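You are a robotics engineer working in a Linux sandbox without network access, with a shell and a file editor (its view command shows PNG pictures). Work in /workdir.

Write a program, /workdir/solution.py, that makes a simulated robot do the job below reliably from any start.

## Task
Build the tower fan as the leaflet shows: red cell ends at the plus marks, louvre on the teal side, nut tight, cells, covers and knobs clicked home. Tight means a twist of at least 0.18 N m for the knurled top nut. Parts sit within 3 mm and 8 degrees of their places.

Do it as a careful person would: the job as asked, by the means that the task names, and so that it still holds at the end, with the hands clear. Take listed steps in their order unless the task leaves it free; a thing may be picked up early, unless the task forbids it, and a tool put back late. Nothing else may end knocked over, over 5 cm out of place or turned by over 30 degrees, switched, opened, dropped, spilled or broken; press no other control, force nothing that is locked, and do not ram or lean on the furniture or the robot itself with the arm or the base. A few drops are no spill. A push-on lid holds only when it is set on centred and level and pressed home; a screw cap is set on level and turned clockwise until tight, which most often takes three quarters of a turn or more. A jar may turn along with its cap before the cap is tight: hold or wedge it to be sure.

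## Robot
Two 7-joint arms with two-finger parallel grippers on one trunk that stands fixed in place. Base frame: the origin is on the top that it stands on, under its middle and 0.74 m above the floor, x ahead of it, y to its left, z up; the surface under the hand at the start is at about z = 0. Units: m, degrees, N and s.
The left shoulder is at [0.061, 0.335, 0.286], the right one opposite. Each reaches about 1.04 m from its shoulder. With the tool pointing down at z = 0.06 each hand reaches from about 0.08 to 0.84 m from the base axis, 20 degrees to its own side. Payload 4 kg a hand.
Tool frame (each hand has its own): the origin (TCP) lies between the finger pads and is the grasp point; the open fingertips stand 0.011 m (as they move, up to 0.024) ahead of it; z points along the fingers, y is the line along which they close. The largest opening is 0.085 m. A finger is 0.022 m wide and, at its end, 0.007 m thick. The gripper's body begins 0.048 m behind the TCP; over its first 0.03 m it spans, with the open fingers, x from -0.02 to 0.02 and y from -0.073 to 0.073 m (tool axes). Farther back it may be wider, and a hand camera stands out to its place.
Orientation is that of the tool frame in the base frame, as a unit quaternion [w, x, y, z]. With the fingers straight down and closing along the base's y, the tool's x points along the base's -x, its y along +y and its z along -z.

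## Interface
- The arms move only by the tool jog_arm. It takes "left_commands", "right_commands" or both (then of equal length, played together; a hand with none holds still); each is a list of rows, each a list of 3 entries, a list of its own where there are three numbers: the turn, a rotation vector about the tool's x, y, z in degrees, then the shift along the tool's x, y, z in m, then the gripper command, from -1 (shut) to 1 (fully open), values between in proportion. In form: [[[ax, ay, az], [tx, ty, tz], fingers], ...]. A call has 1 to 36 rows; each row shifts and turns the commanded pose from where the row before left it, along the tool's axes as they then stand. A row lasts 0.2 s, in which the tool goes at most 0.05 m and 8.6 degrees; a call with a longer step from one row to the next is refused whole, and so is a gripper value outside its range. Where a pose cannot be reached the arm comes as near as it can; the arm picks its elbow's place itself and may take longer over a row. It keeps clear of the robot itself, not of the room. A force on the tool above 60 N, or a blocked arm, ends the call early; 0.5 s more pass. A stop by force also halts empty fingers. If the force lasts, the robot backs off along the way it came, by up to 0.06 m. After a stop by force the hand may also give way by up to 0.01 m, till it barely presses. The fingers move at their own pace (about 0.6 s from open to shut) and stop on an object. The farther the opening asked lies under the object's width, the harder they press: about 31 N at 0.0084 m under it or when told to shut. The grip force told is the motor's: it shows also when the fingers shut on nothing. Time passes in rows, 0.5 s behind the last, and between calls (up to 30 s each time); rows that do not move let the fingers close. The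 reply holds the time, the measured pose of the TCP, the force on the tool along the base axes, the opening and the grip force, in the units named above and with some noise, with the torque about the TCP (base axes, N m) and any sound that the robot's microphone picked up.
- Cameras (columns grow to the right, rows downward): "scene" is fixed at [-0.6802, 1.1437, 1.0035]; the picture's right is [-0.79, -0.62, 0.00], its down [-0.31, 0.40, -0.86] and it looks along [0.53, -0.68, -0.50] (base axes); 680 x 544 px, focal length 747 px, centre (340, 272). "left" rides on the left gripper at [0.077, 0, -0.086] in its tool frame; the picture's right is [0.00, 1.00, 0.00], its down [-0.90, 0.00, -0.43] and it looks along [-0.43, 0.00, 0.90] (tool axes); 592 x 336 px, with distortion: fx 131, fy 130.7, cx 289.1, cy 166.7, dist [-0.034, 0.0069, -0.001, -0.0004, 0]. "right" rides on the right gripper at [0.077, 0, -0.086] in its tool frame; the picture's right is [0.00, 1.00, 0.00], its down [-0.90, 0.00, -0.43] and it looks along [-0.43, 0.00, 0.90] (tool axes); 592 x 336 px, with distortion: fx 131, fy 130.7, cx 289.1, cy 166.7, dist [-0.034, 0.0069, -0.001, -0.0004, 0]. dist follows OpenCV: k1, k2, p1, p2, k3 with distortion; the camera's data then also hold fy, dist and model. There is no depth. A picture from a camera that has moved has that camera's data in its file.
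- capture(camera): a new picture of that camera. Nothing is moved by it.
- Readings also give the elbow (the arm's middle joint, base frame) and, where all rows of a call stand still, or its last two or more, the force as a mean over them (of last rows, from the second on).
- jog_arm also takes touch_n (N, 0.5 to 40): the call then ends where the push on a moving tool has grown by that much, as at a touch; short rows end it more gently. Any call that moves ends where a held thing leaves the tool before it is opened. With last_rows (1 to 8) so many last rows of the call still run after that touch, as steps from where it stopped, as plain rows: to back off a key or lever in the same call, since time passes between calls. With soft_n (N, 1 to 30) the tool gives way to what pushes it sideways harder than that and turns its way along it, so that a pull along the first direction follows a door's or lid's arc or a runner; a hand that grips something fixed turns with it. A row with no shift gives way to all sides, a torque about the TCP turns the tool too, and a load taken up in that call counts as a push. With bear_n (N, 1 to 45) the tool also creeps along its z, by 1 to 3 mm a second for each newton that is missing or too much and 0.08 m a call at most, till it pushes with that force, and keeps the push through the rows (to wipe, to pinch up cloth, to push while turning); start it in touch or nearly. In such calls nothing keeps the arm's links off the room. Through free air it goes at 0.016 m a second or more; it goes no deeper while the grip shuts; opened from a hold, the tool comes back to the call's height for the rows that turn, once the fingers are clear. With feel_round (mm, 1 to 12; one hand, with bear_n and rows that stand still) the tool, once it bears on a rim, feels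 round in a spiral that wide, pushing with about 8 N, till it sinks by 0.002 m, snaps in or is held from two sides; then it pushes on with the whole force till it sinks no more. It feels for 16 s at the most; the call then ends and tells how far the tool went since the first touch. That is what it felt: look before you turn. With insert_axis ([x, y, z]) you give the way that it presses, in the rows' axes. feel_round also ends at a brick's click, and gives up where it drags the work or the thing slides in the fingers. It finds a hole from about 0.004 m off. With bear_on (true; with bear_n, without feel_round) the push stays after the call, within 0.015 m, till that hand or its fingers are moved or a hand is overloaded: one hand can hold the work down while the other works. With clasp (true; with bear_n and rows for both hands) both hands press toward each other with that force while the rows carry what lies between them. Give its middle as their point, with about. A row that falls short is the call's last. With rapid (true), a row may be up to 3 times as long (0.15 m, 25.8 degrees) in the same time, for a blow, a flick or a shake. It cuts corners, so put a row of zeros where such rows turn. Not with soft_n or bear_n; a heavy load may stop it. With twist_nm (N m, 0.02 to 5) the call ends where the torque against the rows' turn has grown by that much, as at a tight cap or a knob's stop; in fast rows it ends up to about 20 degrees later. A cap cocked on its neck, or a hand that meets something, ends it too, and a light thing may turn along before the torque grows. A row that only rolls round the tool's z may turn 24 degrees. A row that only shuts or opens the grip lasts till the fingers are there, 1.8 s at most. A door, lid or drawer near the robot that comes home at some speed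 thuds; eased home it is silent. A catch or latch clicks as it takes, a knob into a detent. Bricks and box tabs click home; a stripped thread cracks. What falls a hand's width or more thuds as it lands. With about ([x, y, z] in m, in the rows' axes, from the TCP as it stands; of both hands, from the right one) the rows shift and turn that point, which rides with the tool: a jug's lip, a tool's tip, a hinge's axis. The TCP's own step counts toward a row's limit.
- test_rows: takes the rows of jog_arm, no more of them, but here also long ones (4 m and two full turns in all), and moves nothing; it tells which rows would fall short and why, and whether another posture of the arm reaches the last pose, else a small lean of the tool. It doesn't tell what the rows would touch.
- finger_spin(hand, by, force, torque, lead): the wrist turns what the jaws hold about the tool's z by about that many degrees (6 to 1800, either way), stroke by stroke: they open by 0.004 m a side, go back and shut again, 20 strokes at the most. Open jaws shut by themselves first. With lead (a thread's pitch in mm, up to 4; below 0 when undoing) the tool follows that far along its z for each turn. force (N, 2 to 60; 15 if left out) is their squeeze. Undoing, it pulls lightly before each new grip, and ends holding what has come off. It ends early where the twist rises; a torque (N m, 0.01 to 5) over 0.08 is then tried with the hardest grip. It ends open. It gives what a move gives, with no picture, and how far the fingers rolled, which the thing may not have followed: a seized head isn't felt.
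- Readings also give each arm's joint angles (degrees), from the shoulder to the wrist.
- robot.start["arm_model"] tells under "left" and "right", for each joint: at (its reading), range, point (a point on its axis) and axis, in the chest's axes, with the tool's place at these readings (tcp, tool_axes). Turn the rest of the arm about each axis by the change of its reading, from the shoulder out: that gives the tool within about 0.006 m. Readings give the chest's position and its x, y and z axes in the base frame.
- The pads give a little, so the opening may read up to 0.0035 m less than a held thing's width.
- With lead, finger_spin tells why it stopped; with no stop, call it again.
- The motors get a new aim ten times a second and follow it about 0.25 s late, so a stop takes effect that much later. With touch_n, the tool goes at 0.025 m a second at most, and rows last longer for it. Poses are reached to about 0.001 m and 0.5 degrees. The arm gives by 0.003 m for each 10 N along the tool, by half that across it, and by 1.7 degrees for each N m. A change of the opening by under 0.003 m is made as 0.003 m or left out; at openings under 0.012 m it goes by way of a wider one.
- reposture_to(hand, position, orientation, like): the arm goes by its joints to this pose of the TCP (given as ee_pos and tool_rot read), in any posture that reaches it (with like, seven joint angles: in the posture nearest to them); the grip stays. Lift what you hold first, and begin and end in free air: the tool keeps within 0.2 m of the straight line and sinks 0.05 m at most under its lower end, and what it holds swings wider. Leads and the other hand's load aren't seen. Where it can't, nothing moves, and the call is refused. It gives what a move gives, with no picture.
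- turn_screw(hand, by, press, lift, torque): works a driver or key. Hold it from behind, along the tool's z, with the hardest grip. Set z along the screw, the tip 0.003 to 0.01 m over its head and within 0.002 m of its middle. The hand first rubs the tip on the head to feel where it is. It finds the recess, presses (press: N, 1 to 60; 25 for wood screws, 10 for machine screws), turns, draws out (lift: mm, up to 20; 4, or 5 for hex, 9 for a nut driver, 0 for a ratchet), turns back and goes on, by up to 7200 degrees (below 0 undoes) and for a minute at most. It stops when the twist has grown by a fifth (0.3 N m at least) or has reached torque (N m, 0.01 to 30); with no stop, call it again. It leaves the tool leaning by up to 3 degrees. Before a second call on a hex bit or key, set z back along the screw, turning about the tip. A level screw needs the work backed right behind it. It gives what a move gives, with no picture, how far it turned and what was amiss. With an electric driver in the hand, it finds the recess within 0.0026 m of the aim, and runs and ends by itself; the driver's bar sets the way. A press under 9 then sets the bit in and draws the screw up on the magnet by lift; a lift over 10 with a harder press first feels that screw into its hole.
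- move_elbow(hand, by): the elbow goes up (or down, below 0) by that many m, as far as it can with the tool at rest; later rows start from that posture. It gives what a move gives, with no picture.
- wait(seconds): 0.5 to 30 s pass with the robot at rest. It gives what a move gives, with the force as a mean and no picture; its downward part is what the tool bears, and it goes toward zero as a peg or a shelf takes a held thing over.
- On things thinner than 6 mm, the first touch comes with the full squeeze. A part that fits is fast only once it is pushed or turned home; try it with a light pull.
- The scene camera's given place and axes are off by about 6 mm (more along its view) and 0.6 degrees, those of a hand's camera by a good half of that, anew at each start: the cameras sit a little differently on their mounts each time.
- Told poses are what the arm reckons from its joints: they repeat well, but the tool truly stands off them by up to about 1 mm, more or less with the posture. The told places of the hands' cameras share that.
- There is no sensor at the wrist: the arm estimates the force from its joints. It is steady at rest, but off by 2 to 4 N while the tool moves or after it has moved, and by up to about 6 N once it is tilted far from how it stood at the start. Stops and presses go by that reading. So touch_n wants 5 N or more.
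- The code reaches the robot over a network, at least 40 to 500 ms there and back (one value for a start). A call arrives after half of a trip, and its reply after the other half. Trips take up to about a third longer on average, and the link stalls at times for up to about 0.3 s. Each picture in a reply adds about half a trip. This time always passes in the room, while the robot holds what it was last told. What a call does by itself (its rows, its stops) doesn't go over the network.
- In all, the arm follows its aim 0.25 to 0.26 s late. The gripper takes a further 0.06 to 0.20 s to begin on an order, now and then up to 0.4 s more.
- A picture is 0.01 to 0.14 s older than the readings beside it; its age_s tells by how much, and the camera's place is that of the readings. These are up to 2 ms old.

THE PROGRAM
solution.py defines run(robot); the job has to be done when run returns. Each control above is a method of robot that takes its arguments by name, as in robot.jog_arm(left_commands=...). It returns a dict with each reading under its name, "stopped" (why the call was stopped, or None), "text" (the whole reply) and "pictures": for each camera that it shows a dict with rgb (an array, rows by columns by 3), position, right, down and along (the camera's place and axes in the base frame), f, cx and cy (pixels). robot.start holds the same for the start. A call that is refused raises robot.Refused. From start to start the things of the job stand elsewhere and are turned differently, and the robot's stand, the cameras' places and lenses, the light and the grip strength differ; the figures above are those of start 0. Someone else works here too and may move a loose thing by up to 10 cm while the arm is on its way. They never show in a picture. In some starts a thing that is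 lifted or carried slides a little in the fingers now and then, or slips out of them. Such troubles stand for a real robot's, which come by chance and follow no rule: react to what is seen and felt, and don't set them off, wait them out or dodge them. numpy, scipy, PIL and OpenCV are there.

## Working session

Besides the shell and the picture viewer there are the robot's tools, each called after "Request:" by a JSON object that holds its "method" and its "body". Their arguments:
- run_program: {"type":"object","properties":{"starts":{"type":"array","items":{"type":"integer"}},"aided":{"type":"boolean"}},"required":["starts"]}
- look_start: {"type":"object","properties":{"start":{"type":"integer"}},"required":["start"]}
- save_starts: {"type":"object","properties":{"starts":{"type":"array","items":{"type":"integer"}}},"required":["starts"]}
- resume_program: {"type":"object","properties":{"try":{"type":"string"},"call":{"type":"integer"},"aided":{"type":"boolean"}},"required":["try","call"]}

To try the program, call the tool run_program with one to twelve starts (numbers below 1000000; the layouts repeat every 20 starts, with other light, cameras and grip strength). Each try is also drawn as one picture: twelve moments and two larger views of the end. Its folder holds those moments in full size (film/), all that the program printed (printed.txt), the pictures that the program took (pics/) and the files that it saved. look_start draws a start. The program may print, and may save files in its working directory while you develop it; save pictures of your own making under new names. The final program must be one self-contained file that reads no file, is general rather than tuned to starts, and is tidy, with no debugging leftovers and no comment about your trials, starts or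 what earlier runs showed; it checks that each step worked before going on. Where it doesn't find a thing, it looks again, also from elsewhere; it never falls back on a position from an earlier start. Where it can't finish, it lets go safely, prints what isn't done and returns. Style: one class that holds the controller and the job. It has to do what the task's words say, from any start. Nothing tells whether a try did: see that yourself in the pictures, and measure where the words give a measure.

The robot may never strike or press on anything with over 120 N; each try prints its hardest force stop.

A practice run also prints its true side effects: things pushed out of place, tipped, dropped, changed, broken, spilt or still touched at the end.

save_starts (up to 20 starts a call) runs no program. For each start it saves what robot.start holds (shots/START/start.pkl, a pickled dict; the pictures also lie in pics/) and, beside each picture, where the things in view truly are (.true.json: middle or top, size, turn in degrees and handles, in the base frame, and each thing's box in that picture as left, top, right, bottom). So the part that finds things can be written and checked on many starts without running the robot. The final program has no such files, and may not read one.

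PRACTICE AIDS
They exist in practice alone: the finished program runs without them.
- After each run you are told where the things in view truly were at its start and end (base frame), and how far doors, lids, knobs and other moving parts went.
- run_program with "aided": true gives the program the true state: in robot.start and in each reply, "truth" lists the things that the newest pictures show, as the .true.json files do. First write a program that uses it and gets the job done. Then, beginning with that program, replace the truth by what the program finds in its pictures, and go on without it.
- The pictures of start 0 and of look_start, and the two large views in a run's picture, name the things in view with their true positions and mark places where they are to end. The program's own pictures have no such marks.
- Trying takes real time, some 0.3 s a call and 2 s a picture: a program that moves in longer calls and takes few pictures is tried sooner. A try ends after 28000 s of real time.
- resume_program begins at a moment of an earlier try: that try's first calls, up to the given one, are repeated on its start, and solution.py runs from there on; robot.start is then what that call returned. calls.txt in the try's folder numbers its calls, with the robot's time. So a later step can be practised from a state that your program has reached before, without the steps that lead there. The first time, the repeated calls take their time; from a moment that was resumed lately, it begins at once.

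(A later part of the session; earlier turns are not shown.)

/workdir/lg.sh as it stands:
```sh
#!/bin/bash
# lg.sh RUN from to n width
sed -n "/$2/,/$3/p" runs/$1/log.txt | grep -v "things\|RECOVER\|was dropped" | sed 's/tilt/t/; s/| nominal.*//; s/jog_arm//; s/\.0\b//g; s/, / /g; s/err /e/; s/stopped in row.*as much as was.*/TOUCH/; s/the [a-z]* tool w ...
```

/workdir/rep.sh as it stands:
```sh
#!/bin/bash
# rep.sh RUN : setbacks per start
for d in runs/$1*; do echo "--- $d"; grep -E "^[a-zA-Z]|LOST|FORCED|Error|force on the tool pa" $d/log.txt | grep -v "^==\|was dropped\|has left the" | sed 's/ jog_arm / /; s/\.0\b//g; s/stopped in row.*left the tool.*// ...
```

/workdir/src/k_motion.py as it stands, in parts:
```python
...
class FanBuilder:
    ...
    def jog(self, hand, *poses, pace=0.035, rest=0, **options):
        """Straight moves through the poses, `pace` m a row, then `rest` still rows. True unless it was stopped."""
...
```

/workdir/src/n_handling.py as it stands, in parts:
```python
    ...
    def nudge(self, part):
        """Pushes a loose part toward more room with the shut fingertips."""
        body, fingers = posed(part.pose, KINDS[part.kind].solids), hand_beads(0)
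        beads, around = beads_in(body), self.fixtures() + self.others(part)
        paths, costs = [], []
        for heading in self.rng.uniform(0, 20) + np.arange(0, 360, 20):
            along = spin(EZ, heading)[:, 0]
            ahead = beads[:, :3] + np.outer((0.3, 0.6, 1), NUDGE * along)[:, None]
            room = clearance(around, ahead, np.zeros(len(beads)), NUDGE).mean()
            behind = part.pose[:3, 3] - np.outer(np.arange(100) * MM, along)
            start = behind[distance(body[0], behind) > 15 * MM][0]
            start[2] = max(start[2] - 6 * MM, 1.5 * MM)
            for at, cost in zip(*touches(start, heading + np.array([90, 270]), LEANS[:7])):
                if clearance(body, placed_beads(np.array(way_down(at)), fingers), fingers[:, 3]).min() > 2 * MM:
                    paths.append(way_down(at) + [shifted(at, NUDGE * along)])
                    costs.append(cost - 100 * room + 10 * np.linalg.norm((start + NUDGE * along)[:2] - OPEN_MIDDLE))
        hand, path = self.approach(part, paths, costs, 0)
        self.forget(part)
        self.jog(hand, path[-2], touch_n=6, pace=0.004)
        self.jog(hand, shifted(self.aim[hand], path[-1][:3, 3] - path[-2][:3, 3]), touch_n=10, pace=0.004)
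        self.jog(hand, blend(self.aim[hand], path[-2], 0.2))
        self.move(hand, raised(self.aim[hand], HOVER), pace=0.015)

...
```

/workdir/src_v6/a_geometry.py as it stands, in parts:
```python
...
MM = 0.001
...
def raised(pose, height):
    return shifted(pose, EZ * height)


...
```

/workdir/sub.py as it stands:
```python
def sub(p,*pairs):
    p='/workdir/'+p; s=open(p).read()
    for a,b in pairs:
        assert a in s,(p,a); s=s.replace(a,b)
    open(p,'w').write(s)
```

```bash
cd /workdir && grep -E "RESULT|touch_n': (6|10)|setback|Error|line" runs/026_start3/log.txt | cut -c1-130
```

```text
  # 102 jog_arm {'touch_n': 6} [274.9, 222.4, 26.9] z None F [-0.1, 1.0, -0.3] Tz 0.01 w 0.0 | 
  # 103 jog_arm {'touch_n': 10} [274.7, 272.1, 27.7] z None F [2.1, -0.3, 0.0] Tz -0.01 w 0.0 | 
RESULT side 7 wanted [5.0, -39.0, 116.0] got ([-8.0, 13.0, -0.0], 90)
  # 114 jog_arm {'touch_n': 6} [417.7, 64.0, 28.7] z None F [0.9, -1.3, 1.2] Tz -0.05 w 0.0 | 
  # 115 jog_arm {'touch_n': 10} [368.7, 59.6, 29.2] z None F [-0.4, 0.5, 0.9] Tz 0.02 w 0.0 | 
RESULT louvre 7 wanted [3.0, 1.0, 122.0] got ([1.0, -1.0, 0.0], 90)
  # 126 jog_arm {'touch_n': 6} [331.3, 120.4, 29.6] z None F [0.6, -0.1, 0.7] Tz 0.2 w 0.0 | 
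  # 127 jog_arm {'touch_n': 10} [348.2, 166.8, 29.8] z None F [0.6, -0.7, -0.1] Tz 0.23 w 0.0 | 
RESULT cover 7 wanted [-6.0, -15.0, 113.0] got ([15.0, 29.0, 0.0], 0)
  # 143 jog_arm {'touch_n': 6} [152.0, -280.7, 30.3] z None F [-0.9, 1.9, 1.3] Tz 0.2 w 0.0 | 
  # 144 jog_arm {'touch_n': 10} [175.0, -325.2, 30.9] z None F [-1.1, 2.2, 1.8] Tz 0.04 w 0.0 | 
RESULT plate 7 wanted [-8.0, 3.0, 115.0] got ([25.0, -42.0, -0.0], 0)
  # 158 jog_arm {'touch_n': 6} [307.7, -91.1, 28.6] z None F [0.0, 0.5, 1.4] Tz -0.03 w 0.0 | 
  # 159 jog_arm {'touch_n': 10} [263.7, -67.6, 28.7] z None F [1.6, 0.6, 0.0] Tz 0.06 w 0.0 | 
RESULT cell 7 wanted [1.0, -7.0, 114.0] got ([-7.0, 17.0, 0.0], 52)
  # 170 jog_arm {'touch_n': 6} [274.1, 52.7, 33.6] z None F [0.4, 0.8, 2.2] Tz 0.03 w 0.0 | 
  # 171 jog_arm {'touch_n': 10} [253.4, 97.2, 33.8] z None F [0.0, -1.5, 1.2] Tz 0.12 w 0.0 | 
RESULT drum 7 wanted [-2.0, 4.0, 113.0] got ([-18.0, 42.0, 0.0], 0)
  # 184 jog_arm {'touch_n': 6} [199.6, -602.7, 27.3] z None F [1.5, 0.9, 0.3] Tz 0.18 w 0.0 | 
  # 185 jog_arm {'touch_n': 10} [210.3, -555.0, 26.7] z None F [-0.8, -0.7, -0.3] Tz -0.08 w 0.0 | 
RESULT knob 7 wanted [-1.0, 16.0, 115.0] got ([11.0, 42.0, -0.0], 0)
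  # 196 jog_arm {'touch_n': 6} [123.8, -479.0, 30.7] z None F [0.9, -1.2, -1.0] Tz 0.11 w 0.0 | 
  # 197 jog_arm {'touch_n': 10} [169.5, -462.1, 30.7] z None F [-0.7, 0.4, -1.8] Tz 0.12 w 0.0 | 
RESULT nut 7 wanted [9.0, 4.0, 115.0] got ([43.0, 14.0, 0.0], 0)
  # 211 jog_arm {'touch_n': 6} [338.4, -7.8, 27.2] z None F [-0.8, -0.4, -0.4] Tz 0.23 w 0.0 | 
  # 212 jog_arm {'touch_n': 10} [351.6, -54.8, 27.7] z None F [-0.9, 0.5, 1.1] Tz 0.0 w 0.0 | 
RESULT motor 7 wanted [-3.0, -6.0, 115.0] got ([13.0, -46.0, 0.0], 0)
```

```bash
cd /workdir && python - <<'EOF'
from sub import sub
sub('src/n_handling.py',("self.jog(hand, path[-2], touch_n=6, pace=0.004)","self.jog(hand, raised(path[-2], -3 * MM), touch_n=6, pace=0.002)"))
EOF
rm -rf runs/016_* runs/017_* runs/018_* runs/024_* runs/025_* runs/026_*; cp -r src src_v7; ./dev.sh; df -h /workdir | tail -1
```

```text
/dev/vda        252G  5.3G   76G   7% /
```

Request:
{"method": "run_program", "body": {"starts": [137,138,139,140,141,142,143,144,145,146,147,148], "aided": true}}

```text
start 137: the program ran to its end; ended at 1212 s after 551 calls; force stops 0; side effects: none; picture: runs/027_start137/film.png
truly, at the start (base frame, m): tower base middle [0.378, -0.202, 0.076], turned -17.0 degrees; ring motor middle [0.264, -0.091, 0.009], turned 166.0 degrees; top plate middle [0.382, -0.52, 0.011], turned 32.0 degrees; impeller drum middle [0.219, 0.168, 0.016], turned 43.0 degrees; impeller drum middle [0.351, 0.019, 0.016], turned -164.0 degrees; impeller drum middle [0.129, -0.024, 0.016], turned -151.0 degrees; grooved side middle [0.275, -0.428, 0.065], turned 85.0 degrees; grooved side middle [0.27, -0.478, 0.065], turned -95.0 degrees; slatted louvre middle [0.242, -0.556, 0.065], turned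 -95.0 degrees; intake mesh middle [0.289, -0.561, 0.065], turned -95.0 degrees; knurled top nut middle [0.132, -0.469, 0.01], turned -17.0 degrees; tower cell middle [0.203, -0.217, 0.009], turned -42.0 degrees; cell cover middle [0.122, 0.128, 0.011], turned -72.0 degrees; fluted knob middle [0.077, -0.449, 0.007], turned -66.0 degrees; tower cell middle [0.206, 0.002, 0.009], turned -60.0 degrees; cell cover middle [0.282, 0.092, 0.011], turned 91.0 degrees
truly, at the end (base frame, m): tower base middle [0.377, -0.202, 0.076], turned -18.0 degrees; top plate middle [0.376, -0.202, 0.137], turned 162.0 degrees; impeller drum middle [0.377, -0.202, 0.048], turned 100.0 degrees; impeller drum middle [0.377, -0.202, 0.112], turned 177.0 degrees; impeller drum middle [0.377, -0.202, 0.08], turned -64.0 degrees; grooved side middle [0.349, -0.194, 0.073], turned 162.0 degrees; grooved side middle [0.404, -0.211, 0.073], turned -18.0 degrees; slatted louvre middle [0.37, -0.224, 0.073], turned -18.0 degrees; knurled top nut middle [0.377, -0.202, 0.15], turned -2.0 degrees; cell cover middle [0.391, -0.159, 0.025], turned 162.0 degrees; fluted knob middle [0.352, -0.194, 0.147], turned -8.0 degrees; cell cover middle [0.363, -0.246, 0.025], turned -18.0 degrees; fluted knob middle [0.401, -0.21, 0.147], turned -8.0 degrees; slotted block middle [0.268, -0.502, 0.012], turned -95.0 degrees; carton of louvres middle [0.593, -0.525, 0.085], turned -89.0 degrees; carton of trim rings middle [0.599, 0.555, 0.055], turned -88.0 degrees

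start 138: the program ran to its end; ended at 1274 s after 565 calls; force stops 0; side effects: none; picture: runs/027_start138/film.png
truly, at the start (base frame, m): tower base middle [0.205, -0.132, 0.076], turned 73.0 degrees; ring motor middle [0.347, 0.386, 0.009], turned -77.0 degrees; top plate middle [0.373, -0.151, 0.011], turned -40.0 degrees; impeller drum middle [0.434, 0.135, 0.016], turned 135.0 degrees; impeller drum middle [0.246, 0.262, 0.016], turned -176.0 degrees; impeller drum middle [0.393, 0.041, 0.016], turned -81.0 degrees; grooved side middle [0.418, -0.302, 0.065], turned 87.0 degrees; grooved side middle [0.415, -0.352, 0.065], turned -93.0 degrees; slatted louvre middle [0.389, -0.432, 0.065], turned -93.0 degrees; intake mesh middle [0.437, -0.435, 0.065], turned -93.0 degrees; knurled top nut middle [0.286, -0.309, 0.01], turned 67.0 degrees; tower cell middle [0.173, 0.173, 0.009], turned 12.0 degrees; cell cover middle [0.14, 0.268, 0.011], turned -75.0 degrees; fluted knob middle [0.149, -0.334, 0.007], turned 31.0 degrees; tower cell middle [0.304, 0.105, 0.009], turned -82.0 degrees; cell cover middle [0.354, 0.205, 0.011], turned -120.0 degrees
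truly, at the end (base frame, m): tower base middle [0.207, -0.131, 0.076], turned 73.0 degrees; top plate middle [0.206, -0.131, 0.137], turned -107.0 degrees; impeller drum middle [0.207, -0.13, 0.048], turned 167.0 degrees; impeller drum middle [0.207, -0.13, 0.08], turned -128.0 degrees; grooved side middle [0.215, -0.103, 0.073], turned 73.0 degrees; grooved side middle [0.199, -0.158, 0.073], turned -107.0 degrees; slatted louvre middle [0.228, -0.137, 0.073], turned -107.0 degrees; intake mesh middle [0.185, -0.124, 0.073], turned 73.0 degrees; knurled top nut middle [0.207, -0.131, 0.15], turned 23.0 degrees; cell cover middle [0.163, -0.117, 0.025], turned 74.0 degrees; fluted knob middle [0.214, -0.106, 0.147], turned -105.0 degrees; cell cover middle [0.251, -0.144, 0.025], turned 73.0 degrees; fluted knob middle [0.199, -0.156, 0.147], turned 59.0 degrees; carton of louvres middle [0.593, -0.425, 0.085], turned -89.0 degrees; slotted block middle [0.414, -0.377, 0.012], turned -93.0 degrees; carton of drums middle [0.593, 0.425, 0.055], turned -92.0 degrees

start 139: the program ran to its end; ended at 2166 s after 796 calls; force stops 0; side effects: none; picture: runs/027_start139/film.png
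truly, at the start (base frame, m): tower base middle [0.25, -0.161, 0.076], turned -1.0 degrees; ring motor middle [0.385, -0.048, 0.009], turned 99.0 degrees; top plate middle [0.226, -0.314, 0.011], turned 94.0 degrees; impeller drum middle [0.347, 0.17, 0.016], turned -169.0 degrees; impeller drum middle [0.418, 0.135, 0.016], turned 54.0 degrees; impeller drum middle [0.382, 0.25, 0.016], turned 9.0 degrees; grooved side middle [0.385, -0.353, 0.065], turned 102.0 degrees; grooved side middle [0.396, -0.402, 0.065], turned -78.0 degrees; slatted louvre middle [0.392, -0.486, 0.065], turned -78.0 degrees; intake mesh middle [0.439, -0.476, 0.065], turned -78.0 degrees; knurled top nut middle [0.174, -0.44, 0.01], turned 60.0 degrees; tower cell middle [0.113, -0.005, 0.009], turned 21.0 degrees; cell cover middle [0.148, 0.143, 0.011], turned -7.0 degrees; fluted knob middle [0.101, -0.397, 0.007], turned -68.0 degrees; tower cell middle [0.314, 0.026, 0.009], turned 23.0 degrees; cell cover middle [0.231, 0.159, 0.011], turned -108.0 degrees
truly, at the end (base frame, m): tower base middle [0.25, -0.16, 0.076], turned -1.0 degrees; top plate middle [0.25, -0.16, 0.137], turned 179.0 degrees; grooved side middle [0.221, -0.159, 0.073], turned 179.0 degrees; grooved side middle [0.279, -0.161, 0.073], turned -1.0 degrees; slatted louvre middle [0.25, -0.183, 0.073], turned -1.0 degrees; knurled top nut middle [0.25, -0.16, 0.15], turned 78.0 degrees; cell cover middle [0.249, -0.206, 0.025], turned -1.0 degrees; fluted knob middle [0.224, -0.16, 0.147], turned -10.0 degrees; cell cover middle [0.251, -0.114, 0.025], turned 179.0 degrees; fluted knob middle [0.276, -0.161, 0.147], turned -32.0 degrees; slotted block middle [0.401, -0.427, 0.012], turned -78.0 degrees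; carton of louvres middle [0.593, -0.425, 0.085], turned -89.0 degrees; carton of drums middle [0.593, 0.425, 0.055], turned -92.0 degrees

start 140: the program ran to its end; ended at 1567 s after 666 calls; force stops 0; side effects: none; picture: runs/027_start140/film.png
truly, at the start (base frame, m): tower base middle [0.22, -0.071, 0.076], turned -7.0 degrees; ring motor middle [0.385, 0.344, 0.009], turned -140.0 degrees; top plate middle [0.217, -0.279, 0.011], turned 166.0 degrees; impeller drum middle [0.277, 0.064, 0.016], turned -124.0 degrees; impeller drum middle [0.063, 0.144, 0.016], turned -135.0 degrees; impeller drum middle [-0.006, 0.133, 0.016], turned 167.0 degrees; grooved side middle [0.37, -0.24, 0.065], turned 73.0 degrees; grooved side middle [0.356, -0.287, 0.065], turned -107.0 degrees; slatted louvre middle [0.312, -0.359, 0.065], turned -107.0 degrees; intake mesh middle [0.358, -0.373, 0.065], turned -107.0 degrees; knurled top nut middle [-0.033, -0.267, 0.01], turned 121.0 degrees; tower cell middle [0.175, 0.058, 0.009], turned 162.0 degrees; cell cover middle [0.146, 0.205, 0.011], turned -108.0 degrees; fluted knob middle [-0.048, -0.35, 0.007], turned 39.0 degrees; tower cell middle [0.279, 0.227, 0.009], turned -133.0 degrees; cell cover middle [0.195, 0.339, 0.011], turned -65.0 degrees
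truly, at the end (base frame, m): tower base middle [0.222, -0.072, 0.076], turned -8.0 degrees; top plate middle [0.222, -0.072, 0.137], turned 172.0 degrees; grooved side middle [0.193, -0.068, 0.073], turned 171.0 degrees; grooved side middle [0.25, -0.077, 0.073], turned -9.0 degrees; slatted louvre middle [0.218, -0.094, 0.073], turned -8.0 degrees; intake mesh middle [0.225, -0.051, 0.073], turned -8.0 degrees; knurled top nut middle [0.222, -0.072, 0.15], turned -95.0 degrees; cell cover middle [0.228, -0.027, 0.025], turned -8.0 degrees; fluted knob middle [0.196, -0.069, 0.147], turned -89.0 degrees; cell cover middle [0.215, -0.118, 0.025], turned -8.0 degrees; fluted knob middle [0.247, -0.076, 0.147], turned 14.0 degrees; carton of drums middle [0.543, 0.525, 0.055], turned -92.0 degrees; carton of covers middle [0.549, -0.515, 0.055], turned -88.0 degrees; carton of louvres middle [0.543, -0.325, 0.085], turned -89.0 degrees; carton of ring motors middle [0.549, 0.335, 0.07], turned -91.0 degrees; slotted block middle [0.348, -0.311, 0.012], turned -107.0 degrees

start 141: the program ran to its end; ended at 1537 s after 648 calls; force stops 0; side effects: none; picture: runs/027_start141/film.png
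truly, at the start (base frame, m): tower base middle [0.074, -0.168, 0.076], turned -153.0 degrees; ring motor middle [0.324, -0.15, 0.009], turned -136.0 degrees; top plate middle [0.325, -0.528, 0.011], turned 105.0 degrees; impeller drum middle [0.24, -0.17, 0.016], turned 32.0 degrees; impeller drum middle [0.08, -0.027, 0.016], turned -89.0 degrees; impeller drum middle [0.35, 0.228, 0.016], turned 168.0 degrees; grooved side middle [0.333, -0.268, 0.065], turned 77.0 degrees; grooved side middle [0.321, -0.317, 0.065], turned -103.0 degrees; slatted louvre middle [0.282, -0.391, 0.065], turned -103.0 degrees; intake mesh middle [0.328, -0.402, 0.065], turned -103.0 degrees; knurled top nut middle [0.216, -0.273, 0.01], turned -161.0 degrees; tower cell middle [0.143, 0.027, 0.009], turned 124.0 degrees; cell cover middle [0.141, 0.159, 0.011], turned -16.0 degrees; tower cell middle [0.327, 0.101, 0.009], turned 76.0 degrees; cell cover middle [0.243, 0.302, 0.011], turned -68.0 degrees; fluted knob middle [0.177, -0.506, 0.007], turned -78.0 degrees
truly, at the end (base frame, m): tower base middle [0.074, -0.168, 0.076], turned -153.0 degrees; top plate middle [0.074, -0.168, 0.137], turned -153.0 degrees; impeller drum middle [0.075, -0.168, 0.048], turned -17.0 degrees; impeller drum middle [0.075, -0.168, 0.112], turned -48.0 degrees; impeller drum middle [0.075, -0.168, 0.08], turned -105.0 degrees; grooved side middle [0.1, -0.155, 0.073], turned 27.0 degrees; grooved side middle [0.048, -0.181, 0.073], turned -153.0 degrees; slatted louvre middle [0.064, -0.148, 0.073], turned 27.0 degrees; intake mesh middle [0.084, -0.188, 0.073], turned 27.0 degrees; knurled top nut middle [0.074, -0.168, 0.15], turned 103.0 degrees; cell cover middle [0.053, -0.127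, 0.025], turned 27.0 degrees; fluted knob middle [0.097, -0.156, 0.147], turned -142.0 degrees; cell cover middle [0.095, -0.209, 0.025], turned 27.0 degrees; fluted knob middle [0.05, -0.18, 0.147], turned -22.0 degrees; carton of louvres middle [0.543, -0.375, 0.085], turned -89.0 degrees; carton of drums middle [0.543, 0.475, 0.055], turned -92.0 degrees

start 142: the program ran to its end; ended at 1776 s after 835 calls; force stops 0; side effects: none; picture: runs/027_start142/film.png
truly, at the start (base frame, m): tower base middle [0.28, -0.201, 0.076], turned -179.0 degrees; ring motor middle [0.347, 0.082, 0.009], turned -107.0 degrees; top plate middle [0.286, -0.341, 0.011], turned -177.0 degrees; impeller drum middle [0.418, -0.123, 0.016], turned 129.0 degrees; impeller drum middle [0.336, 0.152, 0.016], turned 174.0 degrees; impeller drum middle [0.404, 0.004, 0.016], turned -105.0 degrees; grooved side middle [0.273, -0.442, 0.065], turned 104.0 degrees; grooved side middle [0.286, -0.49, 0.065], turned -76.0 degrees; slatted louvre middle [0.285, -0.574, 0.065], turned -76.0 degrees; intake mesh middle [0.332, -0.562, 0.065], turned -76.0 degrees; tower cell middle [0.154, -0.014, 0.009], turned 137.0 degrees; cell cover middle [0.061, 0.112, 0.011], turned -98.0 degrees; fluted knob middle [0.195, -0.609, 0.007], turned 85.0 degrees; tower cell middle [0.251, 0.039, 0.009], turned 89.0 degrees; cell cover middle [0.177, 0.16, 0.011], turned 72.0 degrees; carton of louvres middle [0.593, -0.525, 0.085], turned -89.0 degrees
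truly, at the end (base frame, m): tower base middle [0.28, -0.201, 0.076], turned -179.0 degrees; top plate middle [0.28, -0.2, 0.137], turned -179.0 degrees; grooved side middle [0.251, -0.201, 0.073], turned -179.0 degrees; grooved side middle [0.309, -0.2, 0.073], turned 1.0 degrees; slatted louvre middle [0.28, -0.178, 0.073], turned 1.0 degrees; intake mesh middle [0.281, -0.223, 0.073], turned 1.0 degrees; knurled top nut middle [0.28, -0.201, 0.15], turned 67.0 degrees; cell cover middle [0.281, -0.247, 0.025], turned -179.0 degrees; fluted knob middle [0.254, -0.201, 0.147], turned 121.0 degrees; cell cover middle [0.28, -0.155, 0.025], turned 1.0 degrees; fluted knob middle [0.306, -0.2, 0.147], turned -91.0 degrees; slotted block middle [0.292, -0.514, 0.012], turned -76.0 degrees; carton of louvres middle [0.593, -0.525, 0.085], turned -89.0 degrees; carton of trim rings middle [0.599, 0.555, 0.055], turned -88.0 degrees

start 143: the program ran to its end; ended at 1462 s after 647 calls; force stops 0; side effects: none; picture: runs/027_start143/film.png
truly, at the start (base frame, m): tower base middle [0.333, -0.246, 0.076], turned 179.0 degrees; ring motor middle [0.353, -0.04, 0.009], turned -158.0 degrees; top plate middle [0.18, -0.318, 0.011], turned 9.0 degrees; impeller drum middle [0.214, -0.221, 0.016], turned 39.0 degrees; impeller drum middle [0.26, 0.085, 0.016], turned 115.0 degrees; impeller drum middle [0.126, -0.078, 0.016], turned -84.0 degrees; grooved side middle [0.31, -0.367, 0.065], turned 108.0 degrees; grooved side middle [0.326, -0.414, 0.065], turned -72.0 degrees; slatted louvre middle [0.332, -0.498, 0.065], turned -72.0 degrees; intake mesh middle [0.377, -0.483, 0.065], turned -72.0 degrees; knurled top nut middle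 [0.15, -0.469, 0.01], turned -52.0 degrees; tower cell middle [0.272, -0.066, 0.009], turned 5.0 degrees; cell cover middle [0.105, 0.128, 0.011], turned 114.0 degrees; fluted knob middle [0.209, -0.581, 0.007], turned -178.0 degrees; tower cell middle [0.219, 0.032, 0.009], turned 178.0 degrees; cell cover middle [0.35, 0.172, 0.011], turned 97.0 degrees
truly, at the end (base frame, m): tower base middle [0.329, -0.226, 0.076], turned 179.0 degrees; top plate middle [0.329, -0.225, 0.137], turned -1.0 degrees; impeller drum middle [0.329, -0.226, 0.048], turned 67.0 degrees; impeller drum middle [0.329, -0.226, 0.08], turned 116.0 degrees; impeller drum middle [0.329, -0.226, 0.112], turned -69.0 degrees; grooved side middle [0.358, -0.226, 0.073], turned -1.0 degrees; grooved side middle [0.3, -0.225, 0.073], turned 179.0 degrees; intake mesh middle [0.329, -0.248, 0.073], turned -1.0 degrees; knurled top nut middle [0.329, -0.226, 0.15], turned -22.0 degrees; cell cover middle [0.328, -0.272, 0.025], turned -1.0 degrees; fluted knob middle [0.303, -0.225, 0.147], turned -146.0 degrees; cell cover middle [0.33, -0.18, 0.025], turned -1.0 degrees; fluted knob middle [0.355, -0.226, 0.147], turned -118.0 degrees; slotted block middle [0.334, -0.438, 0.012], turned -72.0 degrees; carton of louvres middle [0.593, -0.525, 0.085], turned -89.0 degrees; carton of trim rings middle [0.599, 0.555, 0.055], turned -88.0 degrees

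start 144: the program ran to its end; ended at 1349 s after 560 calls; force stops 0; side effects: none; picture: runs/027_start144/film.png
truly, at the start (base frame, m): tower base middle [0.217, -0.185, 0.076], turned 169.0 degrees; ring motor middle [0.367, -0.19, 0.009], turned -141.0 degrees; top plate middle [0.074, -0.567, 0.011], turned -121.0 degrees; impeller drum middle [0.342, 0.206, 0.016], turned -101.0 degrees; impeller drum middle [0.421, 0.381, 0.016], turned -134.0 degrees; grooved side middle [0.35, -0.328, 0.065], turned 119.0 degrees; grooved side middle [0.374, -0.372, 0.065], turned -61.0 degrees; slatted louvre middle [0.394, -0.453, 0.065], turned -61.0 degrees; intake mesh middle [0.436, -0.43, 0.065], turned -61.0 degrees; knurled top nut middle [0.122, -0.382, 0.01], turned -11.0 degrees; cell cover middle [0.282, 0.109, 0.011], turned -105.0 degrees; fluted knob middle [0.18, -0.45, 0.007], turned -158.0 degrees; tower cell middle [0.244, -0.007, 0.009], turned -99.0 degrees; cell cover middle [0.2, 0.193, 0.011], turned -52.0 degrees; fluted knob middle [0.279, -0.437, 0.007], turned 161.0 degrees; carton of louvres middle [0.593, -0.425, 0.085], turned -89.0 degrees
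truly, at the end (base frame, m): tower base middle [0.215, -0.181, 0.076], turned 165.0 degrees; top plate middle [0.215, -0.182, 0.137], turned -15.0 degrees; impeller drum middle [0.215, -0.181, 0.048], turned -116.0 degrees; impeller drum middle [0.215, -0.181, 0.08], turned -115.0 degrees; impeller drum middle [0.215, -0.182, 0.112], turned 135.0 degrees; grooved side middle [0.187, -0.174, 0.073], turned 165.0 degrees; grooved side middle [0.243, -0.189, 0.073], turned -15.0 degrees; slatted louvre middle [0.221, -0.159, 0.073], turned -15.0 degrees; intake mesh middle [0.209, -0.203, 0.073], turned 165.0 degrees; knurled top nut middle [0.215, -0.181, 0.15], turned -74.0 degrees; cell cover middle [0.203, -0.226, 0.025], turned 165.0 degrees; fluted knob middle [0.24, -0.188, 0.147], turned -128.0 degrees; cell cover middle [0.227, -0.137, 0.025], turned -15.0 degrees; fluted knob middle [0.19, -0.175, 0.147], turned 176.0 degrees; slotted block middle [0.386, -0.394, 0.012], turned -61.0 degrees; carton of louvres middle [0.593, -0.425, 0.085], turned -89.0 degrees

start 145: the program ran to its end; ended at 1312 s after 587 calls; force stops 0; side effects: none; picture: runs/027_start145/film.png
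truly, at the start (base frame, m): tower base middle [0.16, 0.014, 0.076], turned 119.0 degrees; ring motor middle [0.28, -0.05, 0.009], turned -88.0 degrees; top plate middle [0.16, -0.163, 0.011], turned -119.0 degrees; impeller drum middle [0.388, 0.131, 0.016], turned 65.0 degrees; impeller drum middle [0.37, -0.179, 0.016], turned -60.0 degrees; impeller drum middle [0.345, 0.286, 0.016], turned 161.0 degrees; grooved side middle [0.344, -0.267, 0.065], turned 86.0 degrees; grooved side middle [0.341, -0.317, 0.065], turned -94.0 degrees; slatted louvre middle [0.313, -0.396, 0.065], turned -94.0 degrees; intake mesh middle [0.361, -0.399, 0.065], turned -94.0 degrees; knurled top nut middle [0.254, -0.371, 0.01], turned -131.0 degrees; tower cell middle [0.086, 0.157, 0.009], turned -98.0 degrees; cell cover middle [0.227, 0.156, 0.011], turned -99.0 degrees; tower cell middle [0.288, 0.127, 0.009], turned 73.0 degrees; cell cover middle [0.222, 0.278, 0.011], turned 120.0 degrees; fluted knob middle [0.256, -0.432, 0.007], turned -119.0 degrees
truly, at the end (base frame, m): tower base middle [0.152, 0.018, 0.076], turned 112.0 degrees; top plate middle [0.152, 0.017, 0.137], turned -67.0 degrees; grooved side middle [0.141, 0.044, 0.073], turned 113.0 degrees; grooved side middle [0.163, -0.009, 0.073], turned -68.0 degrees; intake mesh middle [0.131, 0.009, 0.073], turned -68.0 degrees; knurled top nut middle [0.152, 0.018, 0.15], turned -162.0 degrees; cell cover middle [0.109, 0.0, 0.025], turned -68.0 degrees; fluted knob middle [0.162, -0.007, 0.147], turned 18.0 degrees; cell cover middle [0.194, 0.035, 0.025], turned 113.0 degrees; fluted knob middle [0.142, 0.041, 0.147], turned -156.0 degrees; carton of louvres middle [0.593, -0.425, 0.085], turned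 -89.0 degrees; slotted block middle [0.338, -0.342, 0.012], turned -94.0 degrees; carton of drums middle [0.593, 0.425, 0.055], turned -92.0 degrees

start 146: the program ran to its end; ended at 1534 s after 628 calls; force stops 0; side effects: none; picture: runs/027_start146/film.png
truly, at the start (base frame, m): tower base middle [0.257, -0.153, 0.076], turned -140.0 degrees; ring motor middle [0.111, -0.25, 0.009], turned -169.0 degrees; top plate middle [0.423, -0.318, 0.011], turned -97.0 degrees; impeller drum middle [0.048, -0.098, 0.016], turned 157.0 degrees; impeller drum middle [0.318, -0.326, 0.016], turned -70.0 degrees; impeller drum middle [0.262, 0.065, 0.016], turned 16.0 degrees; grooved side middle [0.349, -0.449, 0.065], turned 110.0 degrees; grooved side middle [0.366, -0.496, 0.065], turned -70.0 degrees; slatted louvre middle [0.373, -0.58, 0.065], turned -70.0 degrees; intake mesh middle [0.418, -0.564, 0.065], turned -70.0 degrees; knurled top nut middle [0.255, -0.472, 0.01], turned -151.0 degrees; tower cell middle [0.149, 0.031, 0.009], turned 106.0 degrees; cell cover middle [0.1, 0.177, 0.011], turned 26.0 degrees; fluted knob middle [0.176, -0.452, 0.007], turned -135.0 degrees; tower cell middle [0.391, -0.032, 0.009], turned -129.0 degrees; cell cover middle [0.343, 0.134, 0.011], turned -72.0 degrees
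truly, at the end (base frame, m): tower base middle [0.256, -0.153, 0.076], turned -141.0 degrees; top plate middle [0.256, -0.153, 0.137], turned -141.0 degrees; impeller drum middle [0.256, -0.153, 0.112], turned -148.0 degrees; grooved side middle [0.234, -0.171, 0.073], turned -141.0 degrees; grooved side middle [0.279, -0.135, 0.073], turned 39.0 degrees; slatted louvre middle [0.242, -0.135, 0.073], turned 39.0 degrees; intake mesh middle [0.27, -0.171, 0.073], turned 39.0 degrees; knurled top nut middle [0.256, -0.153, 0.15], turned -155.0 degrees; cell cover middle [0.285, -0.189, 0.025], turned 39.0 degrees; fluted knob middle [0.236, -0.169, 0.147], turned -50.0 degrees; cell cover middle [0.228, -0.117, 0.025], turned 39.0 degrees; fluted knob middle [0.276, -0.137, 0.147], turned 155.0 degrees; slotted block middle [0.374, -0.52, 0.012], turned -70.0 degrees; carton of louvres middle [0.593, -0.525, 0.085], turned -89.0 degrees; carton of trim rings middle [0.599, 0.555, 0.055], turned -88.0 degrees

start 147: the program ran to its end; ended at 1743 s after 745 calls; force stops 0; side effects: none; picture: runs/027_start147/film.png
truly, at the start (base frame, m): tower base middle [0.155, -0.185, 0.076], turned 18.0 degrees; ring motor middle [0.095, 0.009, 0.009], turned -162.0 degrees; top plate middle [0.231, -0.489, 0.011], turned 23.0 degrees; impeller drum middle [0.433, -0.056, 0.016], turned 64.0 degrees; impeller drum middle [0.295, -0.145, 0.016], turned -177.0 degrees; impeller drum middle [0.271, 0.239, 0.016], turned -128.0 degrees; grooved side middle [0.365, -0.287, 0.065], turned 93.0 degrees; grooved side middle [0.367, -0.337, 0.065], turned -87.0 degrees; slatted louvre middle [0.35, -0.419, 0.065], turned -87.0 degrees; intake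 mesh middle [0.398, -0.417, 0.065], turned -87.0 degrees; knurled top nut middle [0.071, -0.462, 0.01], turned -73.0 degrees; tower cell middle [0.158, -0.039, 0.009], turned -68.0 degrees; cell cover middle [0.194, 0.149, 0.011], turned 83.0 degrees; fluted knob middle [0.169, -0.653, 0.007], turned -180.0 degrees; tower cell middle [0.24, -0.055, 0.009], turned -129.0 degrees; cell cover middle [0.326, 0.113, 0.011], turned 101.0 degrees
truly, at the end (base frame, m): tower base middle [0.155, -0.186, 0.076], turned 16.0 degrees; top plate middle [0.156, -0.186, 0.137], turned 17.0 degrees; impeller drum middle [0.155, -0.186, 0.112], turned 171.0 degrees; impeller drum middle [0.156, -0.186, 0.08], turned 160.0 degrees; impeller drum middle [0.155, -0.186, 0.048], turned -105.0 degrees; grooved side middle [0.183, -0.178, 0.073], turned 16.0 degrees; grooved side middle [0.127, -0.194, 0.073], turned -164.0 degrees; slatted louvre middle [0.162, -0.208, 0.073], turned -163.0 degrees; intake mesh middle [0.149, -0.164, 0.073], turned -163.0 degrees; knurled top nut middle [0.155, -0.186, 0.15], turned 156.0 degrees; cell cover middle [0.142, -0.142, 0.025], turned -164.0 degrees; fluted knob middle [0.131, -0.194, 0.147], turned -117.0 degrees; cell cover middle [0.168, -0.23, 0.025], turned -164.0 degrees; fluted knob middle [0.181, -0.179, 0.147], turned 132.0 degrees; carton of louvres middle [0.593, -0.525, 0.085], turned -89.0 degrees; slotted block middle [0.369, -0.362, 0.012], turned -87.0 degrees

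start 148: the program ran to its end; ended at 1355 s after 605 calls; force stops 0; side effects: none; picture: runs/027_start148/film.png
truly, at the start (base frame, m): tower base middle [0.394, -0.263, 0.076], turned -162.0 degrees; ring motor middle [0.381, -0.069, 0.009], turned 136.0 degrees; top plate middle [0.117, -0.18, 0.011], turned -91.0 degrees; impeller drum middle [0.158, -0.052, 0.016], turned 166.0 degrees; impeller drum middle [0.374, 0.095, 0.016], turned 161.0 degrees; impeller drum middle [0.111, 0.105, 0.016], turned 80.0 degrees; grooved side middle [0.342, -0.398, 0.065], turned 84.0 degrees; grooved side middle [0.337, -0.448, 0.065], turned -96.0 degrees; slatted louvre middle [0.306, -0.526, 0.065], turned -96.0 degrees; intake mesh middle [0.354, -0.531, 0.065], turned -96.0 degrees; knurled top nut middle [0.167, -0.496, 0.01], turned -175.0 degrees; tower cell middle [0.252, -0.142, 0.009], turned 94.0 degrees; cell cover middle [0.116, 0.182, 0.011], turned 131.0 degrees; fluted knob middle [0.252, -0.596, 0.007], turned 152.0 degrees; tower cell middle [0.306, -0.109, 0.009], turned -107.0 degrees; cell cover middle [0.395, 0.232, 0.011], turned -2.0 degrees
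truly, at the end (base frame, m): tower base middle [0.377, -0.239, 0.076], turned -162.0 degrees; top plate middle [0.378, -0.239, 0.137], turned 18.0 degrees; grooved side middle [0.35, -0.248, 0.073], turned -162.0 degrees; grooved side middle [0.405, -0.229, 0.073], turned 18.0 degrees; slatted louvre middle [0.37, -0.218, 0.073], turned 18.0 degrees; intake mesh middle [0.384, -0.26, 0.073], turned 19.0 degrees; knurled top nut middle [0.377, -0.239, 0.15], turned -110.0 degrees; cell cover middle [0.363, -0.195, 0.025], turned 18.0 degrees; fluted knob middle [0.353, -0.247, 0.147], turned -161.0 degrees; cell cover middle [0.392, -0.282, 0.025], turned -162.0 degrees; fluted knob middle [0.402, -0.231, 0.147], turned 169.0 degrees; slotted block middle [0.334, -0.472, 0.012], turned -96.0 degrees; carton of louvres middle [0.593, -0.525, 0.085], turned -89.0 degrees; carton of trim rings middle [0.599, 0.555, 0.055], turned -88.0 degrees
```

```bash
cd /workdir && ./rep.sh 027 110
```

```text
--- runs/027_start137
END 551 1212.1
--- runs/027_start138
END 565 1274
--- runs/027_start139
3 mesh: the mesh does not go in
END 796 2165.8
--- runs/027_start140
second drum: the drum is not where it was
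END 666 1566.4
--- runs/027_start141
LOST 187 [325, -144, 74] after 7.1 s  
END 648 1537.4
--- runs/027_start142
LOST 104 [255, -158, 187] after 9.9 s  heard: thud stopped in row 5 (right hand): the held thing left the to
nut: the left hand fell short
LOST 717 [336, -421, 183] after 10.7 s  heard: thud stopped in row 11 (right hand): the held thing left the 
END 835 1776.4
--- runs/027_start143
nut: the nut is not where it was
END 647 1462.4
--- runs/027_start144
END 560 1348.6
--- runs/027_start145
END 587 1311.5
--- runs/027_start146
LOST 193 [116, -242, 82] after 9 s  
END 628 1533.6
--- runs/027_start147
LOST 61 [236, -59, 73] after 7.5 s  
second knob: the knob is not between the fingers
END 745 1742.5
--- runs/027_start148
second cell: the left arm finds no free way
END 605 1354.5
```

```bash
cd /workdir && ./lg.sh 027_start139 "== mesh" "== top" 400 150 | grep -v "jog\| {} \|^  # [0-9]*   \[" | awk 'NR<=26 || NR>75' | cut -c1-150 | head -60
```

```text
== mesh call 385 clock 890.7 cpu 48
  rack 388 0.77 moved [-0.7 0.2 0.8] 
  aim 388 mesh [0.77 0.85] [] moved [0.1 0.8 0.8] e[-0.4 1.3 0.8] yaw -0 t 3/3
  grasp right pitch 3 / 0 [439 -475 66] w 55 71 cost 0.5
  hold 396 [0.36 0.68] 0.32 moved [-16.8 -0.3 16.2] [0.1 -3.6 0.1] e[0.4 17.3 -14.1] yaw -0.5 t 3.5/0 
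  tower 396 0.61 moved [0 -1 0.7] e[-0.1 0.2 0.5] yaw -0.4 t 0/0
  hold 399 [0.44 0.57 0.57] 0.39 moved [-17.6 -0.3 19.1] [0 -1.9 0.1] e[0.9 17.2 -18.6] yaw -0.5 t 1.7/3 
  tower 399 0.59 moved [-0.2 0.8 -0.1] e[-0.3 1 0.4] yaw -0.2 t 0/0
  hold 402 [0.39 0.6] 0.35 moved [-18.5 -0.4 18.4] [-0.1 -3.3 0.2] e[0.7 19.3 -17.5] yaw -0 t 1.1/2 
  tower 402 0.61 moved [-0 -0.1 -0.1] e[-0.4 0.9 0.3] yaw 0.1 t 0/0
  home 72.8
  # 405  touch_n: 8 [249.6 -152.8 270.9] z 192.8 F [-2.4 2.1 -0.4] Tz -0.16 w 0.0549 |  TOUCH
  # 406  bear_n: 12 feel_round: 4 [248.8 -151.9 270.4] z 192.3 F [-0.3 0.6 8.1] Tz -0.01 w 0.0549 |  went: [-0.0008 0.001 -0.0007]
  # 407  touch_n: 8 [248.2 -151.5 269.4] z 191.3 F [-0.9 -0.1 -0.5] Tz -0.02 w 0.0549 |  TOUCH
  hold 409 [0.46 0.59 0.66] 0.41 moved [-16.5 -0.2 18.8] [-0.1 0.5 -0] e[0.9 19.7 -18.3] yaw -0.1 t 3.4/7 
  # 411  touch_n: 8 [252.2 -155.7 270.8] z 193.3 F [0 -0.5 -1.3] Tz 0.02 w 0.0549 |  TOUCH
  # 412  bear_n: 12 feel_round: 4 [251.3 -159 250.4] z 172.6 F [-1.7 0.7 -0.8] Tz -0.06 w 0.0549 |  went: [-0.0005 -0.0034 -0.0203] stopped in row 2 (
  # 413  touch_n: 8 [251.8 -159.5 250.4] z 172.6 F [-1.8 0.1 -1] Tz 0.17 w 0.0549 |  TOUCH
  hold 415 [0.49 0.59 0.64] 0.43 moved [-14.9 -0.2 20.5] [-0 3.9 0.1] e[0.2 19.3 -19.4] yaw 0.1 t 4.3/5 
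  # 417  touch_n: 8 [248.1 -159 250.4] z 172.7 F [-1.1 -1.1 -1.2] Tz -0.02 w 0.0549 |  TOUCH
  # 418  bear_n: 12 feel_round: 4 [248.2 -158.5 250] z 172.1 F [-2 -1.7 6] Tz 0.01 w 0.0549 |  went: [-0.0005 0.0002 -0.0004]
  # 419  touch_n: 8 [248.4 -158.8 249.7] z 171.8 F [-0.2 0.6 -1.1] Tz -0.12 w 0.0549 |  TOUCH
  hold 421 [0.44 0.69] 0.39 moved [-15.6 0.2 20.3] [-0.4 3 0.1] e[0.2 20.2 -18.7] yaw -0.3 t 1/1 
  # 423  touch_n: 8 [253.7 -158.3 250.2] z 172.1 F [-2 1.1 0.3] Tz 0.06 w 0.0549 |  TOUCH
  # 424  bear_n: 12 feel_round: 4 [253.6 -158.3 249.4] z 171.3 F [-1.9 0 7.4] Tz -0.19 w 0.0549 |  went: [-0.0005 0 -0.0006]
  # 425  touch_n: 8 [252.8 -158.2 249.2] z 171.1 F [-2.7 0.3 -1] Tz -0.15 w 0.0549 |  TOUCH
  # 501  touch_n: 8 [253.4 -153.3 246.5] z 170.3 F [0.3 0.6 1.2] Tz -0.11 w 0.0549 |  TOUCH
  # 502  bear_n: 12 feel_round: 4 [252.7 -154.8 246.3] z 170.2 F [-2.4 0.1 8.2] Tz -0.1 w 0.0549 |  went: [-0.0003 -0.0011 -0.0002]
  # 503  touch_n: 8 [252.6 -155 246.1] z 169.9 F [-1.6 0.2 0.4] Tz -0.11 w 0.0549 |  TOUCH
  hold 505 [0.43 0.63] 0.38 moved [-19 -0.7 14.2] [0.1 -3.8 -0.5] e[1.7 17.7 -18.3] yaw 0.4 t 1.6/1 
  # 507  touch_n: 8 [245.7 -152.8 246.7] z 172.7 F [-2.3 0.1 0.4] Tz -0.08 w 0.0549 |  TOUCH
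  # 508  bear_n: 12 feel_round: 4 [245.9 -152.2 246.3] z 172.1 F [0 -2.2 7.2] Tz 0.12 w 0.0549 |  went: [-0.0001 0.0003 -0.0004]
  # 509  touch_n: 8 [246.2 -152.7 246.3] z 172.2 F [-1.4 -1.6 0.6] Tz -0.12 w 0.0549 |  TOUCH
  hold 511 [0.38 0.69] 0.34 moved [-20 -0.3 15] [-0.1 -4.7 -0.3] e[0.4 17 -19.5] yaw 0.6 t 0.6/0 
mesh: the mesh does not go in
  set down mesh [285 90 59] e[40 244 -156.5] yaw -0.5 t 0.5/0
  INSPECT 599 mesh [288 132 10] sup 1.12 ([287 133 2] e[0 0.8 -0.5] yaw 0.1 t 90/90)
  aim 604 mesh [0.85] [] moved [0.6 -0.6 0.1] e[0.6 0.2 -0.4] yaw 0.1 t 89.9/90
  grasp left pitch -42 / 48 [288 132 2] w 55 71 cost 4.4
  hold 613 [0.64 0.65] 0.57 moved [0.4 -0 1.1] [0.2 0.1 0.6] e[-0 -0.3 1.4] yaw 0.2 t 0.4/180 
  tower 613 0.56 moved [0 0.1 -0.2] e[0.8 0.4 0.1] yaw -0.3 t 0/0
  hold 616 [0.71 0.71] 0.63 moved [0.2 0.3 1.4] [-0.2 0.2 0.1] e[0.9 0.5 1.2] yaw -0.4 t 0.2/180 
  tower 616 0.57 moved [0.2 -0 -0.1] e[1 0.4 -0.1] yaw -0.3 t 0/0
  home 72.4
  # 619  touch_n: 8 [251 -116.2 158.4] z 103.1 F [-3.9 -1.3 0] Tz 0.17 w 0.0549 | 
  tower 627 0.71 moved [-0.8 0.2 0.6] e[0.2 0.6 0.5] yaw -0.2 t 0/0
  # 630  touch_n: 14 [246.8 -133.6 156.9] z None F [-2.5 -0.7 1.7] Tz -0.11 w 0 |  TOUCH
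  pressed mesh 14 excess -0.5 clicked False
== top plate call 632 clock 1629 cpu 65
```

```bash
cd /workdir && grep -h -B3 "SHORT" runs/027_start142/log.txt | cut -c1-330; ./lg.sh 027_start147 "== second knob" "END" 12 150; grep -B4 -A3 "no free way" runs/027_start148/log.txt | cut -c1-200
```

```text
  aim 581 nut [0.56, 0.56] [0.72, 0.71, 0.0] moved [2.4, 0.7, -0.0] err [0.4, -1.3, -0.0] yaw 0 tilt 0.0/0
  set down nut [257.0, 16.0, 10.0] err [0.4, -1.3, -0.0] yaw 0 tilt 0.0/0
  things base(279,-200) rack(292,-515) knob(194,-610) knob(-6,-583) nut(257,16) MISSING []
  SHORT 585 5.3 0.5 {'rest': 3} [257.0, 16.0, 79.0] [45.6, 30.0, -16.7, 118.6, 14.4, 33.5, -13.3] 
== second knob call 625 clock 1491.2 cpu 71
  aim 630 knob [0.57 0.57] [0.66 0.66] moved [0.5 0.3 -0] e[0.4 0.3 -0] yaw 0 t 0/0
  grasp right pitch -24 / -24 [169 -653 7] w 16 32 cost 2.1
second knob: the knob is not between the fingers
  INSPECT 708 knob [196 -602 10] sup 1.01 ([195 -601 7] e[0.4 1.1 -0] yaw 0 t 0/0)
  aim 712 knob [0.56 0.55] [0.66 0.66] moved [0.6 -0.3 -0] e[1 0.8 -0] yaw 0 t 0/0
  grasp right pitch -24 / -24 [196 -601 7] w 16 32 cost 2
  hold 721 [0.53 0.53 0.52] 0.32 moved [-0.1 0.1 -0.1] [-0 -0 0] e[2.2 1.9 -0.4] yaw 0 t 0.5/1 
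  tower 721 0.64 moved [0.4 0.1 -0.1] e[1.6 1.2 0.5] yaw 0.4 t 0/0
  hold 724 [0.49 0.59 0.64] 0.3 moved [-1 0.1 -0.1] [-0 -0 0] e[0.6 1.1 0.7] yaw 0 t 0.2/0 
  tower 724 0.61 moved [-0.2 0 -0.2] e[1.4 1.2 0.4] yaw 0.3 t 0/0
  home 146.9
  REFUSED 114 reposture_to [343.0, -298.0, 295.0] [79.0, 33.0, -1.0, 81.0, -127.0, -43.0, -67.0] cell posture_to was refused: it found no way there; nothing moved
  REFUSED 115 reposture_to [371.0, -379.0, 238.0] [87.0, 45.0, 17.0, 79.0, -119.0, -24.0, -93.0] cell posture_to was refused: it found no way there; nothing moved
  REFUSED 116 reposture_to [378.0, -400.0, 306.0] [80.0, 42.0, 4.0, 71.0, -116.0, -32.0, -67.0] cell posture_to was refused: it found no way there; nothing moved
  REFUSED 117 reposture_to [409.0, -367.0, 309.0] [84.0, 42.0, 14.0, 73.0, -124.0, -32.0, -87.0] cell posture_to was refused: it found no way there; nothing moved
second cell: the left arm finds no free way
  RECOVER 117
  hold 123 [0.65, 0.64] 0.53 moved [-1.1, 0.1, 0.4] [0.1, 0.6, 0.2] err [0.6, 1.6, 0.1] yaw -0.3 tilt 0.7/1 | nominal [-0.4, 1.2, -0.1] yaw -0.1 tilt 0.2/1
  tower 123 0.61 moved [-0.5, -0.1, -0.0] err [-0.6, 1.5, -0.4] yaw 0.1 tilt 0.0/0
```

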